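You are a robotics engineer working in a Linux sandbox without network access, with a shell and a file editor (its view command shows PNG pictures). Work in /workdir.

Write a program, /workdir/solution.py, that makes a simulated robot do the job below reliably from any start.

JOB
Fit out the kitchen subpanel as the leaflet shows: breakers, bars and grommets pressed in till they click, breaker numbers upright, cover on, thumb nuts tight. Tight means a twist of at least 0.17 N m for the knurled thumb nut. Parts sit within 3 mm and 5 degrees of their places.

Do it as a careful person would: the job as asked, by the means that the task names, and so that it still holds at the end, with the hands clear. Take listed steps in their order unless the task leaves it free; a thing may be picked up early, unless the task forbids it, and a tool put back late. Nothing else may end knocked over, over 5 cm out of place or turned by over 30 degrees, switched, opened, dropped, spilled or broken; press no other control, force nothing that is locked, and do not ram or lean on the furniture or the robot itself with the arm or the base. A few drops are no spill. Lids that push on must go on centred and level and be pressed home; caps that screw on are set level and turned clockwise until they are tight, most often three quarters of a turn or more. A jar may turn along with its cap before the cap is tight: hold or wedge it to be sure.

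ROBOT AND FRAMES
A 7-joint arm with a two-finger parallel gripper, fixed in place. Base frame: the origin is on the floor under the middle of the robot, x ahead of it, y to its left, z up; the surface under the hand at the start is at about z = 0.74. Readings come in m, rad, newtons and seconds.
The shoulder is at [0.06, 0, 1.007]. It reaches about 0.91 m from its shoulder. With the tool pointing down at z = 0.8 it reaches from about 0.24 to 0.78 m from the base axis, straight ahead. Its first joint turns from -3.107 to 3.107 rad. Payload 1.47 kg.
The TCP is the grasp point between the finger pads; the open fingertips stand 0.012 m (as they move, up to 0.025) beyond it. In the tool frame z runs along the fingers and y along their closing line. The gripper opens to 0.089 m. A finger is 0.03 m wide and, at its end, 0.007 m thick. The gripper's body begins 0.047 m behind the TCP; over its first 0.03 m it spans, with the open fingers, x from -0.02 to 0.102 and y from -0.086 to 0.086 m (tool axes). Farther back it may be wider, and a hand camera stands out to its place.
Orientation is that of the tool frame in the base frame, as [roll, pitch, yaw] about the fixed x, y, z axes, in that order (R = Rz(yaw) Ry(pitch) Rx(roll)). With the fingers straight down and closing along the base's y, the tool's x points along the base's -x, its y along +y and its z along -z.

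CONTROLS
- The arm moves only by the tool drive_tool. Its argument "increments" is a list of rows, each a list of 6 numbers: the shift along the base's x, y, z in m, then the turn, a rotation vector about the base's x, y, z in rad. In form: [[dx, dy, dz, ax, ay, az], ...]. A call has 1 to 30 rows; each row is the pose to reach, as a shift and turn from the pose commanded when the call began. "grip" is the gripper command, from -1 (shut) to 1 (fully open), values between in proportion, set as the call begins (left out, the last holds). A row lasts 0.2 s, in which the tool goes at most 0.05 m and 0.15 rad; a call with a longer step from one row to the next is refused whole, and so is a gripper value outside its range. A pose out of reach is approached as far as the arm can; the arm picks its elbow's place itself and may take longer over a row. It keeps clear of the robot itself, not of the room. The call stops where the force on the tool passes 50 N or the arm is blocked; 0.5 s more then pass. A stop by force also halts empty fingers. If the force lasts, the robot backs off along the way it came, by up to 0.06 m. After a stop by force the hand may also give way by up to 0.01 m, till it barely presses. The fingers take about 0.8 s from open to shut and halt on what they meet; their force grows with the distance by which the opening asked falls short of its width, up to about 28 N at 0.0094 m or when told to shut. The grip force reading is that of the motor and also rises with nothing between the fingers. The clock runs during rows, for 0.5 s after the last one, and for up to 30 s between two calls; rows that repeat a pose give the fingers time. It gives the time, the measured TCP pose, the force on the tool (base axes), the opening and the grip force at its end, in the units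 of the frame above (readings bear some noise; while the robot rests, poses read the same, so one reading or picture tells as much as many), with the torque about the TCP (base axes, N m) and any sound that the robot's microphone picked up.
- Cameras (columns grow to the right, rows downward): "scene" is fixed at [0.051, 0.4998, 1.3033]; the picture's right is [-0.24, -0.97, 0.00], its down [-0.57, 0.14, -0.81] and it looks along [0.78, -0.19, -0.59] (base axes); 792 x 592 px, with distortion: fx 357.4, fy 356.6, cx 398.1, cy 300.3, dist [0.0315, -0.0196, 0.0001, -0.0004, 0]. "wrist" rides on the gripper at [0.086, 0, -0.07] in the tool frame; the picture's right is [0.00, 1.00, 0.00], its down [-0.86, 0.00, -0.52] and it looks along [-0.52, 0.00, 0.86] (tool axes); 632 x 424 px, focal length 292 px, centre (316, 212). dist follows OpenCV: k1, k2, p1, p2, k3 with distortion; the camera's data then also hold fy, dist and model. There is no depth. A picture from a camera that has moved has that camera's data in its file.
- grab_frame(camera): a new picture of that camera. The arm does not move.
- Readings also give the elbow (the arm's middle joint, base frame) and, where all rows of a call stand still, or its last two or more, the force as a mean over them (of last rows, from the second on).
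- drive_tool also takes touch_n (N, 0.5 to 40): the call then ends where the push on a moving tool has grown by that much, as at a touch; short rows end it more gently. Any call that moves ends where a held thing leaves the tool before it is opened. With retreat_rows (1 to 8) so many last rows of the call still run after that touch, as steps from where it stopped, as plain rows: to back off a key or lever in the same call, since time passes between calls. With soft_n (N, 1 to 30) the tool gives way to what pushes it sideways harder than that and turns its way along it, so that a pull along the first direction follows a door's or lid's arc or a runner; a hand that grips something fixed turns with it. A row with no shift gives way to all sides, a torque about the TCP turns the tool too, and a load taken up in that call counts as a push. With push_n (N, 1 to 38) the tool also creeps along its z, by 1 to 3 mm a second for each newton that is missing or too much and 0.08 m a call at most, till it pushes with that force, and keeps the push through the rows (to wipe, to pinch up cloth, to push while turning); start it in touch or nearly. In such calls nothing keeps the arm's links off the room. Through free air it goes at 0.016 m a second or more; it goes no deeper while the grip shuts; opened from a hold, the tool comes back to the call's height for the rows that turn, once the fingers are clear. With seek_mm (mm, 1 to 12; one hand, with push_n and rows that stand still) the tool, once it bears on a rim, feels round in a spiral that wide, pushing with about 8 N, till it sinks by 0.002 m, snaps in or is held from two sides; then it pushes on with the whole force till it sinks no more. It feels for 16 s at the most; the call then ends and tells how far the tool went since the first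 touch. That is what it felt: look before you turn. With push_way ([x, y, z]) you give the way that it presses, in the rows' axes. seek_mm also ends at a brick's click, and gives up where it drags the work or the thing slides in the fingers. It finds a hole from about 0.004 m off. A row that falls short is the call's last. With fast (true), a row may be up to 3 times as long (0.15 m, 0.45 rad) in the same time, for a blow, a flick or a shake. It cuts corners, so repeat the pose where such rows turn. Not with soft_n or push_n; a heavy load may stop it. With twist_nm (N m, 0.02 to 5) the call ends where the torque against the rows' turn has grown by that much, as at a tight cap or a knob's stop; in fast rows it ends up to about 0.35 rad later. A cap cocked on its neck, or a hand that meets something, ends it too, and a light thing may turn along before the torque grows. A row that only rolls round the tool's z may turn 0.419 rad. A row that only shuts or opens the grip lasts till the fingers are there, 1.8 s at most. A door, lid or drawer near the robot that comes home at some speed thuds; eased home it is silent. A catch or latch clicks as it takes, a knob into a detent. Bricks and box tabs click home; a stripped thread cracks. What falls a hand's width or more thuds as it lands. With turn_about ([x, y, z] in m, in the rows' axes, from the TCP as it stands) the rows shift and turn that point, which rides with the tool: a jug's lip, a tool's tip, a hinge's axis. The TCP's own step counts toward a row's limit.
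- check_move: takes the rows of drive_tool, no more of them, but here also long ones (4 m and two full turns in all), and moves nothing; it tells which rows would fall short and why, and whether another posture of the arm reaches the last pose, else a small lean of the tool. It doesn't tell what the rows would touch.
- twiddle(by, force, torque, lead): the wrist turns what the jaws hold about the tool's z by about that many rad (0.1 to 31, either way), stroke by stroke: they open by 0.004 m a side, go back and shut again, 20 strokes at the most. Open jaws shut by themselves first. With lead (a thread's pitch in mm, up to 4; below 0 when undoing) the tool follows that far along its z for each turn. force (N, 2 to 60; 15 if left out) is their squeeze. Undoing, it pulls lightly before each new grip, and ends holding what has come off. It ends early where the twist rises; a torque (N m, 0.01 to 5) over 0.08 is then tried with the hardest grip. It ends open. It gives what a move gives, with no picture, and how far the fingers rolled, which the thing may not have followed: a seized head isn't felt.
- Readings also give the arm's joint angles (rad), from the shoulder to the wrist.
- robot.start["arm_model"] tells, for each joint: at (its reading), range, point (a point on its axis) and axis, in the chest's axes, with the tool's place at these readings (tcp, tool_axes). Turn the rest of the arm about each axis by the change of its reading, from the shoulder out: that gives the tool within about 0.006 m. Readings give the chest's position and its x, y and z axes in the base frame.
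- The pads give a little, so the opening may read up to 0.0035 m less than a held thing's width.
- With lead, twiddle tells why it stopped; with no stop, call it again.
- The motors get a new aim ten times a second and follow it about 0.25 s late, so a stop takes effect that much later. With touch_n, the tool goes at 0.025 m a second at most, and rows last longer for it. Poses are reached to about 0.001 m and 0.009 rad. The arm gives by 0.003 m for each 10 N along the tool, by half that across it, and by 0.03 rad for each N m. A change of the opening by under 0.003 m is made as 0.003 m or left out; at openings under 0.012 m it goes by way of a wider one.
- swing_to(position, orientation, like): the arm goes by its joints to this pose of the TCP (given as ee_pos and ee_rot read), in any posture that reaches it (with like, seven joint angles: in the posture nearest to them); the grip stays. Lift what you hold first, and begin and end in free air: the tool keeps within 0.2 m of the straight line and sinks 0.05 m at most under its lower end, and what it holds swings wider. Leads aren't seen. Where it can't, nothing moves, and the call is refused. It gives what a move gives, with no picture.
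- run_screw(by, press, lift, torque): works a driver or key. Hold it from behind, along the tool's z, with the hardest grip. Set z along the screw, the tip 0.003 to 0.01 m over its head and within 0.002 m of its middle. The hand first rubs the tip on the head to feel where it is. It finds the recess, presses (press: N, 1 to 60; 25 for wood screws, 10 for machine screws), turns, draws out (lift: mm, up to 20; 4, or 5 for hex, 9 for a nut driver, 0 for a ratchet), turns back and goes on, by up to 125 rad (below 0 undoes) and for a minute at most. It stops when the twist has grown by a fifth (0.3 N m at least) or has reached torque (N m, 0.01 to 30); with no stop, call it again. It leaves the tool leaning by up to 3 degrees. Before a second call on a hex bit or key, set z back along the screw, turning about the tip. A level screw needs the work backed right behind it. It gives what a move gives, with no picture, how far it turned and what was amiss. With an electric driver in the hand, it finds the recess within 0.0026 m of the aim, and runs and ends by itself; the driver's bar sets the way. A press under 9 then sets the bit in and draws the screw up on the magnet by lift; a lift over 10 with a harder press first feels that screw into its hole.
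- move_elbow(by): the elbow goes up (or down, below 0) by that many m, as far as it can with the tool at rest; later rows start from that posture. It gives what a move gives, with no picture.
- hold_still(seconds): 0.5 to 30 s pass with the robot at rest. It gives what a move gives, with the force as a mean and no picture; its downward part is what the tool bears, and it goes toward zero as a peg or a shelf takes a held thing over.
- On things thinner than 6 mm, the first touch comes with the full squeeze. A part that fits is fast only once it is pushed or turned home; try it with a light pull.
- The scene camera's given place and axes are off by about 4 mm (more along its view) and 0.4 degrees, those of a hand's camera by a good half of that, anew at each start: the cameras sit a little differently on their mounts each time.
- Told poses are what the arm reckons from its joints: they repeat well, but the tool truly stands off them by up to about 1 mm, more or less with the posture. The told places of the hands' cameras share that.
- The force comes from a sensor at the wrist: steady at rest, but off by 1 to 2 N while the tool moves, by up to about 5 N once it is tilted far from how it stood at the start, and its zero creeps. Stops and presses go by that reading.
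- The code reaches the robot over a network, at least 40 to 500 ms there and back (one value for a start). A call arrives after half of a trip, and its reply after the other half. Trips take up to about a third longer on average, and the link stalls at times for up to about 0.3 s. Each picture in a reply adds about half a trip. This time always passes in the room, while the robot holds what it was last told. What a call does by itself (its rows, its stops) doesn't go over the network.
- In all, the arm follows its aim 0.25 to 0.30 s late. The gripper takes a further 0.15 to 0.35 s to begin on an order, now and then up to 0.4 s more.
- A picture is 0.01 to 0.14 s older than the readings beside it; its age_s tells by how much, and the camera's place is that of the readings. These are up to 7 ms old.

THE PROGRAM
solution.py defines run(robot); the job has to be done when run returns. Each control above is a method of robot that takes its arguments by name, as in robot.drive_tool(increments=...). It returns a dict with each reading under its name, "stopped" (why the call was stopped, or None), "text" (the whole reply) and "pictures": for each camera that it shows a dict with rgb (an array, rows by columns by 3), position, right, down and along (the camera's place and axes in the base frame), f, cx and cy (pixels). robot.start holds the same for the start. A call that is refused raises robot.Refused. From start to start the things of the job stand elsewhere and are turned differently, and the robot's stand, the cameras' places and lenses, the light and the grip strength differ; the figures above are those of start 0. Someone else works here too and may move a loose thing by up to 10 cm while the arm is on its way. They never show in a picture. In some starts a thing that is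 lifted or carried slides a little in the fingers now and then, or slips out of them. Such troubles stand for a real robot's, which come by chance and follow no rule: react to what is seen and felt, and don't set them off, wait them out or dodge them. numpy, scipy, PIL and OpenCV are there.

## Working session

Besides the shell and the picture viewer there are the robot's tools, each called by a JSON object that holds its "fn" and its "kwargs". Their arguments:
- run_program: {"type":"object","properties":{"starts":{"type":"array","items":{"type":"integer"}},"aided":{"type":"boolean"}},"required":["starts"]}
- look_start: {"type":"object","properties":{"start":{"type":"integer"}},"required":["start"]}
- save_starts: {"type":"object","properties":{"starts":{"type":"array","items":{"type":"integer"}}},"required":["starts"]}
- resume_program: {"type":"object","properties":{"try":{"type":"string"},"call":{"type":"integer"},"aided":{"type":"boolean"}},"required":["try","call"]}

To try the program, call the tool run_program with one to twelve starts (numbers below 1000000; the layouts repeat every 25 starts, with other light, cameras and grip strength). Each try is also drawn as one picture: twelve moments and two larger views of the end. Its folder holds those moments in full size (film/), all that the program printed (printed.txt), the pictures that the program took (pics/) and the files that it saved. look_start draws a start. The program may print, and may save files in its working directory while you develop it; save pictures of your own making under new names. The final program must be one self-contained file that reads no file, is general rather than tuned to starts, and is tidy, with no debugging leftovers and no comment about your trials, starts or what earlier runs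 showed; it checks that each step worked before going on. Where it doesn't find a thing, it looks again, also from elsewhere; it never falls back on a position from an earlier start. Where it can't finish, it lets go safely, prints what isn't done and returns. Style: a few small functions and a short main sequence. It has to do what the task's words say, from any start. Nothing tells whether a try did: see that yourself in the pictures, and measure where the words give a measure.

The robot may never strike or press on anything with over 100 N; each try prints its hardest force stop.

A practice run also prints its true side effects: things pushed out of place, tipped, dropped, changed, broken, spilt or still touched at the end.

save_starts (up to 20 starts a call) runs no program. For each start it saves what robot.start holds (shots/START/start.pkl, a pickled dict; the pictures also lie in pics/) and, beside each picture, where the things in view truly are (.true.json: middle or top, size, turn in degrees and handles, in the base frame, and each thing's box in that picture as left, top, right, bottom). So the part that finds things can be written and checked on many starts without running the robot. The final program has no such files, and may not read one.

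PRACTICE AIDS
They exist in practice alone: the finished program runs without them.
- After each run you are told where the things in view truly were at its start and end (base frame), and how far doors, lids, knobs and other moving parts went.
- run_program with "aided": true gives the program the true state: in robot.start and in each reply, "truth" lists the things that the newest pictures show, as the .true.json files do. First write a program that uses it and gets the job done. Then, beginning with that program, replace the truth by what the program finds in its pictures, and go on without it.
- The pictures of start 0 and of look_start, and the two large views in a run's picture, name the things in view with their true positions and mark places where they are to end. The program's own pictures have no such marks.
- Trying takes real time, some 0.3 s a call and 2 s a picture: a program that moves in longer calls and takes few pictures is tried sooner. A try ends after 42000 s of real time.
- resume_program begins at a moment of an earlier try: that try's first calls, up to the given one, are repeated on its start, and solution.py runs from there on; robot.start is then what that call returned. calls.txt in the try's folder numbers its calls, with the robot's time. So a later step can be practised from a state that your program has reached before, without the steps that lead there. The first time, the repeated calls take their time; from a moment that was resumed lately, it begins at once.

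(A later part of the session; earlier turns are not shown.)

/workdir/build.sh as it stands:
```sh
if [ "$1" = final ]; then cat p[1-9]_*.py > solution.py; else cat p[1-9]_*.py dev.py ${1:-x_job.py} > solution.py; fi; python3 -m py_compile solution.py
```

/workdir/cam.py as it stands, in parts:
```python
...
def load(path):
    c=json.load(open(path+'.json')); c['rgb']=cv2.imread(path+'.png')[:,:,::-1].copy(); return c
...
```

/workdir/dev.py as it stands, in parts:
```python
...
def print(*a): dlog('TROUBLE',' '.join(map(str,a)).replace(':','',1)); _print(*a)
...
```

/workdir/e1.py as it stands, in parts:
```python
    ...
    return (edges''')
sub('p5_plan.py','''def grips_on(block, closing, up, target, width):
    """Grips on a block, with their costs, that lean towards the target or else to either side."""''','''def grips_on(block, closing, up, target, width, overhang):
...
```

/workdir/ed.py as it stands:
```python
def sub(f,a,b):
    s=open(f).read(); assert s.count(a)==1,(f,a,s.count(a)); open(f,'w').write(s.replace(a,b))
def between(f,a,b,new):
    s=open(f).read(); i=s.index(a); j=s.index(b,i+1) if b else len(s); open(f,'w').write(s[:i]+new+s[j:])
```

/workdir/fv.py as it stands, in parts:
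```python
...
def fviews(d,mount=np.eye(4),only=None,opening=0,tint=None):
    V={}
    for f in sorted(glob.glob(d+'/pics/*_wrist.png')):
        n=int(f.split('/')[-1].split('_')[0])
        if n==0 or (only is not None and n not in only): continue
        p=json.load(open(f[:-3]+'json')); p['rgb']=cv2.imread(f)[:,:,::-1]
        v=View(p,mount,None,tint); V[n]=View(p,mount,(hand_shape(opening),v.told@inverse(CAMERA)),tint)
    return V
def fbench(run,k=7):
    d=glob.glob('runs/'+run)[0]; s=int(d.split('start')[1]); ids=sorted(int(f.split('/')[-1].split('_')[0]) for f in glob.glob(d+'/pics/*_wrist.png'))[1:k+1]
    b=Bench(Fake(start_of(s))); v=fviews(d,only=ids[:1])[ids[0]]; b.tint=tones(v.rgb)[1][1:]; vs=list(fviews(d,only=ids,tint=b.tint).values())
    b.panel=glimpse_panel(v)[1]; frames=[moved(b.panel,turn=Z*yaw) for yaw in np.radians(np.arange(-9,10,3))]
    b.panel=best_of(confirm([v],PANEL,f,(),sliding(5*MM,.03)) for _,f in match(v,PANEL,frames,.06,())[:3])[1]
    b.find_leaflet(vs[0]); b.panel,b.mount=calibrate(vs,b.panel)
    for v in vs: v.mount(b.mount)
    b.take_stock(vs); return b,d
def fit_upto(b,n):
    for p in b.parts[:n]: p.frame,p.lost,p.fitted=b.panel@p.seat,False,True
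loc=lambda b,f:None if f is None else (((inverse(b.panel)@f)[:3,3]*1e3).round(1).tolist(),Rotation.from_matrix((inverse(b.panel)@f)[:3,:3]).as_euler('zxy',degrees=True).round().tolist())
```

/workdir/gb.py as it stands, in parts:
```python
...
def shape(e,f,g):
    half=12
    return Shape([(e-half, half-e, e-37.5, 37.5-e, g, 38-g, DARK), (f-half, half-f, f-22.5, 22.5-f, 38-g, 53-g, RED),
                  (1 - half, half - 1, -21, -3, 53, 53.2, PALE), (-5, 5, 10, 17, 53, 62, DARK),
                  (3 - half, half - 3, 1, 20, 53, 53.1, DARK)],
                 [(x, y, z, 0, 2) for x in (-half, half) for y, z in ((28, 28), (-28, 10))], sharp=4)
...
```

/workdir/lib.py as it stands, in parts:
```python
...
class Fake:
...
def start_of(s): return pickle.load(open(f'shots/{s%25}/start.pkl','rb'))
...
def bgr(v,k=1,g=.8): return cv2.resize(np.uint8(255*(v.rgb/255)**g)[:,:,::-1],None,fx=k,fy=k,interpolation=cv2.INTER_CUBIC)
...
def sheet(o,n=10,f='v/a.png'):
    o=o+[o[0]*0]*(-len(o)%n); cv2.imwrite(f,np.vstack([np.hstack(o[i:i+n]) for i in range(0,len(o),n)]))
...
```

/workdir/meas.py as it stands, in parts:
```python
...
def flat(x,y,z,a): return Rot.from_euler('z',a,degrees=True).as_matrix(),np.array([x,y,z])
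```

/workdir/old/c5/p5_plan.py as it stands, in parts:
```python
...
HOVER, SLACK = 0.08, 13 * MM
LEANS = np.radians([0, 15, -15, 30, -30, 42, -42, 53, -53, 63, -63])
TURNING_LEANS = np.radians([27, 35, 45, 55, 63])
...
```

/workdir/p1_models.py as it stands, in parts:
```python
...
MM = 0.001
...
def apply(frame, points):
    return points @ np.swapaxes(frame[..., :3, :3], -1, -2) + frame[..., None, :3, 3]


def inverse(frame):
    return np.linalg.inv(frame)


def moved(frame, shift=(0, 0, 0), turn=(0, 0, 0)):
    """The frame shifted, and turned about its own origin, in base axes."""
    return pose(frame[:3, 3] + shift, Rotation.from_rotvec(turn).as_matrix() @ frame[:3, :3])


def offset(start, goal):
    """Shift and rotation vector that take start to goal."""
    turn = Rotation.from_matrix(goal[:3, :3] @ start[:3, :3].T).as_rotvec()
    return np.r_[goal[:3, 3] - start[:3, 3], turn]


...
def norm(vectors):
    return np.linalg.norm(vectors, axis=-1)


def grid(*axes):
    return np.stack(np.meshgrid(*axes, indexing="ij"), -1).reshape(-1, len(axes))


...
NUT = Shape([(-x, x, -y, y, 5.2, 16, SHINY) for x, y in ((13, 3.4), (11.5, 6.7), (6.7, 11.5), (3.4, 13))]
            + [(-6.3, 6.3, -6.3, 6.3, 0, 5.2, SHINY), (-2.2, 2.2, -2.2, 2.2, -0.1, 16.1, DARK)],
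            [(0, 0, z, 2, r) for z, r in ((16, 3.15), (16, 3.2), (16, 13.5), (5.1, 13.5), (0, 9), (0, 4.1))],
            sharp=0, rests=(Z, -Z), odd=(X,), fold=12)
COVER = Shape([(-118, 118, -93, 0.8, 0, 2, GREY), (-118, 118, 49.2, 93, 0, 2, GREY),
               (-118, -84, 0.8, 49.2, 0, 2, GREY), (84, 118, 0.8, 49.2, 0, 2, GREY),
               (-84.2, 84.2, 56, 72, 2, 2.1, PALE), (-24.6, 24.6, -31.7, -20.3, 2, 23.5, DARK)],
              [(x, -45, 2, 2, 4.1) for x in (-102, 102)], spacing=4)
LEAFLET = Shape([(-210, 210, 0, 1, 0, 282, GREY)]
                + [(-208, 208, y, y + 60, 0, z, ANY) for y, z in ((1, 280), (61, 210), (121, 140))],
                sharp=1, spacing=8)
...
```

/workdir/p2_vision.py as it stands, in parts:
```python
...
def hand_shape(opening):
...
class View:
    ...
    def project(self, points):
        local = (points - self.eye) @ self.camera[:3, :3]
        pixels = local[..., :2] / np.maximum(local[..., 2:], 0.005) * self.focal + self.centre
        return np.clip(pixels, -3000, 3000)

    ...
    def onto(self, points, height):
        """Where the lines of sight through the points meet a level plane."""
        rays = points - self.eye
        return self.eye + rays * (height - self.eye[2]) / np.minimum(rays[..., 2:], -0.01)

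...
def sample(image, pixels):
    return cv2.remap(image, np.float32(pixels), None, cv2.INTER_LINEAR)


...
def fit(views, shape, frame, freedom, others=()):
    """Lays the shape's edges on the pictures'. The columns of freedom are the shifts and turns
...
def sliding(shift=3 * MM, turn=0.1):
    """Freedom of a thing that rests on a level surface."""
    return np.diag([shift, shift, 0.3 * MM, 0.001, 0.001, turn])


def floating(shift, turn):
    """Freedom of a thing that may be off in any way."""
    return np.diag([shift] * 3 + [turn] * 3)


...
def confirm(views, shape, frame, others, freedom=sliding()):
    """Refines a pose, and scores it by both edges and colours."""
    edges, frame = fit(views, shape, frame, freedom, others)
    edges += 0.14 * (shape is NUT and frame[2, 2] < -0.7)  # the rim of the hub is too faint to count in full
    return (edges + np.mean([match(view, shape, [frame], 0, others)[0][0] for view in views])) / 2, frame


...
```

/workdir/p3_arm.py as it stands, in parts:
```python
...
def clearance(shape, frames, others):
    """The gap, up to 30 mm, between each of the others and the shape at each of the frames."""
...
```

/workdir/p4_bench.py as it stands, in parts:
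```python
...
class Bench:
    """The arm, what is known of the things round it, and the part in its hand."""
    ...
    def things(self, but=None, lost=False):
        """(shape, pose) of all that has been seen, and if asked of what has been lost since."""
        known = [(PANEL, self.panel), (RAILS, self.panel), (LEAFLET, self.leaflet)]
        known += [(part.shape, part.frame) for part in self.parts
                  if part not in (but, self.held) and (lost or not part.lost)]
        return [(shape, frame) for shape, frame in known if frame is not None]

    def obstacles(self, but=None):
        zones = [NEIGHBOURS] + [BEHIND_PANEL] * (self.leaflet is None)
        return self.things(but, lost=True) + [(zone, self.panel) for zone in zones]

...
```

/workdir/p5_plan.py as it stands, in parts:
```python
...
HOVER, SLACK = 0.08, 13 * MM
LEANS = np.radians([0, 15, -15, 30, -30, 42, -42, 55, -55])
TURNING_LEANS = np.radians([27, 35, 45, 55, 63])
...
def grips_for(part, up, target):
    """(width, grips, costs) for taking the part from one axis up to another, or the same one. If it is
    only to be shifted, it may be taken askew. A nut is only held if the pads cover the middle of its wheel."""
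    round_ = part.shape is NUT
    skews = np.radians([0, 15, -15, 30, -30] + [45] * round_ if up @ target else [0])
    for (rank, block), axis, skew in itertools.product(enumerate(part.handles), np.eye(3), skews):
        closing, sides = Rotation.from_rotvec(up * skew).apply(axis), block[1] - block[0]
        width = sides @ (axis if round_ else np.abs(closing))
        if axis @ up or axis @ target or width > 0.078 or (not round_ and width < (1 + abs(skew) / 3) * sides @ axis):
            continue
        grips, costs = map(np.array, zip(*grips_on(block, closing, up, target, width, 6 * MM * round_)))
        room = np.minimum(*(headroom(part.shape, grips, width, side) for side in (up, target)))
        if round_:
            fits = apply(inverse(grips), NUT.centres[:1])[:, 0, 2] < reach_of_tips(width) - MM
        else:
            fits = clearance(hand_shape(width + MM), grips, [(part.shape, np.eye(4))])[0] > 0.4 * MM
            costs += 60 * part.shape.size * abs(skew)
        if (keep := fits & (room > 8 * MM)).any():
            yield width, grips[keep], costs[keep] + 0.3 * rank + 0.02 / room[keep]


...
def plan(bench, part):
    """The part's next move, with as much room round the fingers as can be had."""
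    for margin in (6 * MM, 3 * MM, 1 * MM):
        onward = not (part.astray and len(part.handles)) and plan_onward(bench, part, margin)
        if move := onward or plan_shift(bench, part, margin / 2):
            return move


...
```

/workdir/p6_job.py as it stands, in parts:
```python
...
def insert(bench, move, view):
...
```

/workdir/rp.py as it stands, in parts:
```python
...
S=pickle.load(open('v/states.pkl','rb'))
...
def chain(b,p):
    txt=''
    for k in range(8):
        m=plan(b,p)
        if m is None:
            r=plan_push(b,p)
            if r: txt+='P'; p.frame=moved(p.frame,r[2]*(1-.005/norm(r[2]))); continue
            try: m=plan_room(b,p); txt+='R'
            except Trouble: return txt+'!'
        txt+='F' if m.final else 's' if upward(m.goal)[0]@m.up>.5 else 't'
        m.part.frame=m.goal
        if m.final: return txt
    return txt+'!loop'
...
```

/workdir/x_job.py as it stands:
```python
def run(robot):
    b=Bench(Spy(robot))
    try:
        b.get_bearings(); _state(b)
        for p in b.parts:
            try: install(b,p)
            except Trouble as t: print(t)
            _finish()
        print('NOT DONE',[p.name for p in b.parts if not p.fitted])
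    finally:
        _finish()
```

```bash
cd /workdir && export OMP_NUM_THREADS=1 OPENBLAS_NUM_THREADS=1 && cat > t27.py <<'EOF'
# list of pictures of a final run, with camera place in the panel frame; sheet of last record view before the cover
from fv import *
o=[]
for s in sys.argv[2:]:
    b,d=fbench(f'{sys.argv[1]}_start{s}'); V=fviews(d,b.mount,tint=b.tint); I=inverse(b.panel); rec=[]
    for n,v in V.items():
        t=apply(I,v.onto(v.eye+v.camera[:3,2],b.panel[2,3])[None])[0]
        if norm(t[:2]-[.03,-.07])<.012 and v.eye[2]>1.03: rec.append(n)
    sc=[confirm([V[n]],COVER,b.panel@b.parts[9].seat,[],floating(MM,.01))[0] for n in rec]
    k=max(i for i,n in enumerate(rec) if sc[i]<sc[-1]-.12); v=V[rec[k]]; fit_upto(b,9); r=[]
    for p in b.parts[5:7]:
        score,f=confirm([v],p.shape,p.frame,b.things(p),floating(2*MM,.03)); r.append((round(score,2),(offset(p.frame,f)*1e3).round(1).tolist()))
    print(s,rec[k],r)
    g=grid(np.arange(110,-110,-.7)*MM,np.arange(-130,130,.7)*MM,[.045])[:,[1,0,2]].reshape(315,-1,3)
    im=sample(bgr(v,g=.7),v.project(apply(b.panel,g))); cv2.putText(im,str(s),(5,20),0,.6,(0,0,255),2); o.append(im)
sheet(o,4)
EOF
python3 t27.py 018 100 101 102 103 104 105 106 107 108 109 110 111
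```

```text
100 475 [(np.float64(0.46), [-1.2, 0.1, -0.0, -7.4, 43.6, 6.4]), (np.float64(0.39), [1.0, 0.2, -1.4, 6.3, -37.5, -5.6])]
101 450 [(np.float64(0.49), [-0.1, -0.0, 0.2, -7.6, -2.0, -7.9]), (np.float64(0.34), [-0.4, -0.1, -1.5, -13.4, 16.8, 5.3])]
102 392 [(np.float64(0.42), [-0.6, 0.6, -0.1, 4.2, 21.4, -11.4]), (np.float64(0.27), [0.6, -0.4, 0.0, -15.9, -10.9, 6.9])]
103 472 [(np.float64(0.47), [-0.2, -0.0, -1.0, -6.6, 0.4, -16.1]), (np.float64(0.42), [1.5, 0.1, -0.3, 12.7, -44.5, 6.9])]
104 456 [(np.float64(0.3), [-0.5, 0.8, -0.9, 8.9, 21.8, -1.1]), (np.float64(0.25), [1.1, -0.8, 0.3, -25.9, -9.9, -4.4])]
105 463 [(np.float64(0.45), [0.2, 0.0, 0.0, 8.4, -10.9, -3.3]), (np.float64(0.37), [1.3, -0.3, -0.2, 15.7, -48.0, 5.4])]
106 496 [(np.float64(0.36), [-0.4, -0.3, 1.6, 11.1, -9.9, 9.2]), (np.float64(0.37), [-0.1, 0.1, -1.3, -9.6, 21.4, 1.5])]
107 690 [(np.float64(0.46), [0.7, -0.0, 2.3, -13.3, -6.6, 5.2]), (np.float64(0.42), [0.6, 1.2, -1.2, 26.3, -11.9, -8.8])]
108 477 [(np.float64(0.41), [-0.3, 0.4, -0.6, 5.3, 8.5, -5.5]), (np.float64(0.37), [0.3, -0.8, -0.9, -14.8, 1.3, 5.2])]
109 468 [(np.float64(0.44), [-0.6, -1.0, 1.3, -23.6, 6.0, 6.3]), (np.float64(0.4), [-0.5, -1.3, 0.2, -30.6, -7.7, -4.8])]
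110 444 [(np.float64(0.38), [-0.6, 0.9, 1.5, 4.4, -30.7, 5.6]), (np.float64(0.41), [-2.2, 0.1, -2.9, -6.8, 79.0, 7.5])]
111 418 [(np.float64(0.33), [-1.2, -0.4, -0.4, -28.2, 28.0, -19.1]), (np.float64(0.31), [0.6, 0.5, 0.0, 3.2, -7.2, -4.6])]
```

View /workdir/v/a.png

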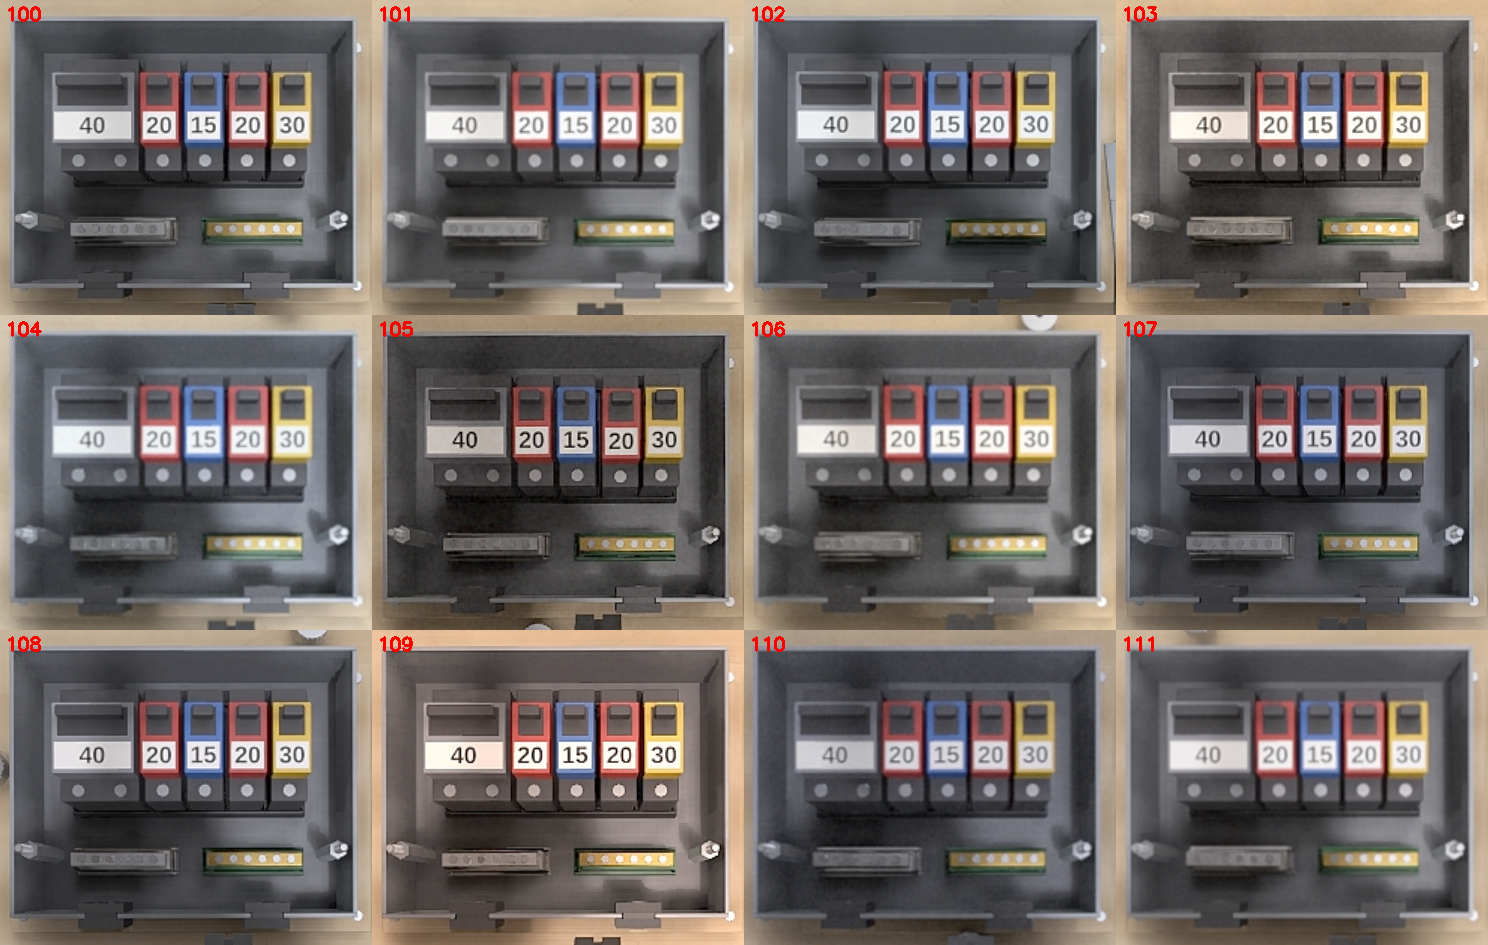

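```bash
cd /workdir && export OMP_NUM_THREADS=1 OPENBLAS_NUM_THREADS=1 && cat > /tmp/e.py <<'EOF'
import sys; sys.path.insert(0,'/workdir')
from ed import *
sub('p5_plan.py','LEANS = np.radians([0, 15, -15, 30, -30, 42, -42, 55, -55])','LEANS = np.radians([0, 15, -15, 30, -30, 42, -42, 53, -53, 63, -63])')
sub('p5_plan.py','''    round_ = part.shape is NUT
    skews = np.radians([0, 15, -15, 30, -30] + [45] * round_ if up @ target else [0])
''','''    nut = part.shape is NUT
    round_ = nut and up[2] != 0
    skews = np.radians([0] if up @ target == 0 else range(-40, 50, 5) if round_ else [0, 15, -15, 30, -30])
''')
sub('p5_plan.py','6 * MM * round_)))','6 * MM * nut)))')
sub('p5_plan.py','''        if round_:
            fits''','''        costs += 0 if round_ else 60 * part.shape.size * abs(skew)
        if nut:
            fits''')
sub('p5_plan.py','''            costs += 60 * part.shape.size * abs(skew)
''','')
sub('rp.py','''        m.part.frame=m.goal
''','''        m.part.frame=m.goal; b.shunned+=[m.start,m.end]
''')
EOF
python3 /tmp/e.py; cat > t28.py <<'EOF'
from fv import *
from rp import chain
b=Bench(Fake(start_of(106))); b.panel,b.mount,b.leaflet,F=pickle.load(open('v/s106.pkl','rb'))
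rng=np.random.default_rng(0)
for k in range(6):
    for p,f in zip(b.parts,F): p.frame,p.lost=f,False
    fit_upto(b,10); p=b.parts[10]; p.frame=moved(p.frame,np.r_[rng.normal(size=2)*.002,0],Z*rng.uniform(0,1)); b.shunned=[]
    t=time.time(); m=plan(b,p); T=p.frame@m.grip
    print(round(time.time()-t,1),round(m.cost,1),np.degrees(np.arccos(-T[2,2])).round(),m.start.round(2),(clearance(hand_shape(.04),T[None],b.obstacles(p)).min()*1e3).round(1),chain(b,p))
EOF
python3 t28.py & (python3 rg.py 8,11,167 - .74;  python3 rg.py 1038,1057,1091,1172,1201,1254,1283,1312,1339 - .78); wait
```

```text
8 20 left nut [0 0 1] [-253.  249.] r0.84 yaw-52 lf [-249.   78.] !
1.4 5.4 53.0 [ 1.45  1.22  0.    0.72 -1.02  1.06  1.67] 9.7 sF
1.4 5.6 53.0 [ 1.45  1.22  0.    0.73 -1.03  1.06  1.68] 9.2 sF
1.2 6.2 63.0 [ 1.46  1.16  0.    0.91 -1.3   1.    1.89] 9.1 sF
1.4 4.9 53.0 [ 1.44  1.15  0.    0.86 -1.06  0.98  1.7 ] 8.6 sF
1.4 4.2 42.0 [ 1.41  1.16  0.    0.76 -0.79  0.98  1.45] 5.8 sF
1.2 5.3 53.0 [ 1.46  1.25  0.    0.67 -1.01  1.1   1.67] 11.5 sF
167 21 left nut [0 0 1] [-261.  241.] r0.84 yaw-39 lf [-245.   49.] !
[('!', 2), ('ssssstF', 1)] draws 38 29s
1038 22 right nut [0 0 1] [-256.  272.] r0.78 yaw3 lf [-250.   67.] !
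1172 24 left red breaker [1 0 0] [-298.  226.] r0.83 yaw79 lf [-268.   44.] !
1201 4 blue breaker [1 0 0] [-292.  213.] r0.84 yaw28 lf [-289.   45.] !
1254 13 left nut [0 0 1] [-213.  256.] r0.84 yaw-5 lf [-254.   73.] !
1283 10 blue breaker [1 0 0] [-214.  247.] r0.84 yaw27 lf [-296.   69.] !
1312 0 right red breaker [1 0 0] [-323.  232.] r0.86 yaw-86 lf [-295.   35.] !
1339 12 right nut [0 0 1] [-255.  291.] r0.86 yaw19 lf [-247.   85.] !
[('!', 7), ('PPsF', 1), ('sF', 1)] draws 160 93s
```

```bash
cd /workdir && export OMP_NUM_THREADS=1 OPENBLAS_NUM_THREADS=1 && cat > /tmp/e.py <<'EOF'
import sys; sys.path.insert(0,'/workdir')
from ed import *
between('p5_plan.py','def plan(bench, part):','def plan_room','''def plan(bench, part):
    """The part's next move, with as much room round the fingers as can be had. One that lies astray is first laid flat."""
    for planner, margin in ((plan_onward, 6), (plan_onward, 3), (plan_shift, 3), (plan_shift, 1.5),
                            (plan_onward, 1), (plan_shift, 0.5)):
        if planner is plan_shift or not (part.astray and len(part.handles)):
            if move := planner(bench, part, margin * MM):
                return move


''')
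EOF
python3 /tmp/e.py; cat > t29.py <<'EOF'
# all parts of all layouts in order
from rp import *
from collections import Counter
C=Counter()
for s in range(int(sys.argv[1]),25,2):
    panel,leaf,fr=S[s]; b=Bench(Fake(start_of(s))); b.panel,b.leaflet=panel,leaf; o=[]
    for q,f in zip(b.parts,fr): q.frame,q.lost=f,f is None
    for p in b.parts:
        b.shunned=[]
        o.append('-' if p.lost else chain(b,p)); p.frame,p.fitted,p.lost=panel@p.seat,True,False; C[o[-1]]+=1
    print(s,*o,flush=True)
print(C)
EOF
(timeout 550 python3 t29.py 0 > /tmp/a.txt 2>&1 & timeout 550 python3 t29.py 1 > /tmp/b.txt 2>&1; wait); cat /tmp/a.txt /tmp/b.txt; python3 rg.py 11 - .74
```

```text
0 sF stF tF tF tF stF stF stF stF F F sF
2 sF tF stF F stF F stF tF stF F sF F
4 F stF tF tF F stF stF stF stF F F F
6 F stF tF tF tF stF F stF tF F ! sF
8 F stF stF tF stF stF tF tF - F sF sF
10 sF stF tF stF stF stF stF tF tF F sF sF
12 F stF stF F tF stF tF stF stF F F sF
14 F stF tF tF stF tF tF tF tF F sF F
16 F stF tF tF F tF tF stF stF F F F
18 sF stF stF tF stF stF stF tF stF F F sF
20 F tF tF stF tF tF tF tF stF F sF F
22 F tF stF stF F stF - stF stF F sF sF
24 F PtF tF F tF tF tF tF stF F F sF
Counter({'stF': 50, 'tF': 43, 'F': 41, 'sF': 18, '-': 2, '!': 1, 'PtF': 1})
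1 F stF stF sF tF stF stF stF stF F F F
3 F tF tF F tF stF tF tF tF F F F
5 F tF stF tF tF stF stF stF stF F F sF
7 sF tF stF stF tF stF stF stF stF F F F
9 sF stF stF stF tF stF tF stF stF F F F
11 F stF tF tF stF tF stF tF stF F F sF
13 sF stF tF tF stF stF tF tF tF F F sF
15 F stF tF stF stF tF stF stF tF F F F
17 F tF stF F tF tF stF tF tF F F sF
19 F stF tF tF tF tF stF tF tF F F sF
21 F F tF tF tF stF stF tF stF F sF F
23 sF tF stF F F tF stF stF tF F F F
Counter({'stF': 46, 'tF': 44, 'F': 43, 'sF': 11})
[('stF', 1)] draws 14 1s
```

```bash
cd /workdir && export OMP_NUM_THREADS=1 OPENBLAS_NUM_THREADS=1 && cat > t30.py <<'EOF'
from fv import *
TR={100:(.85,.157,-94),101:(.606,.504,-39),102:(.786,.365,-86),103:(.476,.648,-48),104:(.877,.122,-89),105:(.522,.565,-46),106:(.504,.581,-44),107:(.48,.678,-42),108:(.736,.132,-92),109:(.529,.544,-42),110:(.838,.232,-84),111:(.487,.689,-50)}
Bench.take_stock=lambda s,v:setattr(s,'vs',v)
def err(f,s):
    c=f[:2,3]+.0965*f[:2,1]/norm(f[:2,1]); e=(c-TR[s][:2])*1e3; return [round(e@f[:2,0]),round(e@f[:2,1]/norm(f[:2,1])),round(np.degrees(np.arctan2(f[1,0],f[0,0]))-TR[s][2],1)]
for s in list(TR)[int(sys.argv[1])::2]:
    b,d=fbench(f'018_start{s}'); f=b.leaflet; oth=b.things()[:2]; f0=f.copy(); f0[2,3]=b.panel[2,3]
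    a=fit(b.vs,LEAFLET,f0,sliding(6*MM,.02),oth); c=fit(b.vs,LEAFLET,a[1],sliding(3*MM,.01),oth); g=fit(b.vs,LEAFLET,a[1],np.diag([3*MM,3*MM,3*MM,.02,.02,.01]),oth)
    print(s,err(f,s),round(a[0],2),err(a[1],s),round(c[0],2),err(c[1],s),round(g[0],2),err(g[1],s),loc(b,g[1]),flush=True)
EOF
(python3 t30.py 0 > /tmp/a.txt 2>&1 & python3 t30.py 1 > /tmp/b.txt 2>&1; wait); cat /tmp/a.txt /tmp/b.txt
```

```text
100 [-1, 2, np.float64(0.1)] 0.58 [-1, 3, np.float64(-0.0)] 0.58 [-1, 3, np.float64(-0.0)] 0.67 [-1, 1, np.float64(0.1)] ([-9.9, 213.8, 5.1], [-4.0, -21.0, 1.0])
102 [0, 5, np.float64(0.6)] 0.62 [1, 3, np.float64(0.4)] 0.62 [1, 3, np.float64(0.4)] 0.63 [2, 3, np.float64(0.2)] ([-52.3, 203.0, -0.9], [5.0, -20.0, -2.0])
104 [-1, 0, np.float64(0.7)] 0.56 [-3, 1, np.float64(0.5)] 0.56 [-2, 1, np.float64(0.5)] 0.56 [-2, -1, np.float64(0.5)] ([-16.3, 190.6, 3.7], [1.0, -21.0, -1.0])
106 [0, 7, np.float64(0.5)] 0.44 [-3, 2, np.float64(0.3)] 0.44 [-2, 2, np.float64(0.3)] 0.52 [-2, 0, np.float64(0.0)] ([50.9, 181.1, 4.5], [1.0, -21.0, -1.0])
108 [0, 4, np.float64(-0.5)] 0.54 [1, 3, np.float64(-0.6)] 0.56 [1, 3, np.float64(-0.5)] 0.58 [2, 3, np.float64(-0.4)] ([19.6, 202.0, 1.2], [-2.0, -21.0, 1.0])
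110 [2, 2, np.float64(-0.1)] 0.5 [1, 3, np.float64(-0.2)] 0.51 [0, 3, np.float64(-0.2)] 0.53 [1, 0, np.float64(-0.4)] ([-18.5, 201.8, 4.9], [6.0, -22.0, -3.0])
101 [-1, 3, np.float64(0.7)] 0.49 [2, 1, np.float64(0.4)] 0.51 [0, 1, np.float64(0.3)] 0.6 [1, 0, np.float64(0.5)] ([90.8, 199.5, 3.0], [7.0, -22.0, -2.0])
103 [3, 0, np.float64(-0.3)] 0.55 [-1, 3, np.float64(-0.5)] 0.56 [-1, 3, np.float64(-0.5)] 0.64 [-1, 0, np.float64(-0.5)] ([-22.9, 208.8, 4.8], [-4.0, -22.0, 1.0])
105 [-3, 1, np.float64(-0.2)] 0.54 [-9, 1, np.float64(-0.1)] 0.54 [-9, 1, np.float64(-0.1)] 0.61 [-9, -1, np.float64(-0.2)] ([-35.1, 182.2, 4.7], [-1.0, -22.0, 0.0])
107 [-1, 3, np.float64(-0.1)] 0.55 [-5, 3, np.float64(-0.3)] 0.56 [-6, 3, np.float64(-0.3)] 0.56 [-2, 1, np.float64(-0.5)] ([17.3, 183.5, 3.1], [3.0, -21.0, -1.0])
109 [-4, 2, np.float64(-0.5)] 0.56 [-2, 3, np.float64(-0.5)] 0.59 [-2, 3, np.float64(-0.5)] 0.67 [-2, 0, np.float64(-0.6)] ([-3.5, 172.7, 5.3], [3.0, -22.0, -1.0])
111 [2, 2, np.float64(0.4)] 0.47 [-1, 3, np.float64(0.2)] 0.47 [-1, 3, np.float64(0.2)] 0.47 [1, 1, np.float64(-0.3)] ([4.3, 197.1, 3.5], [-6.0, -22.0, 1.0])
```

```bash
cd /workdir && sh build.sh x_job.py
```

```text
(no output)
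```

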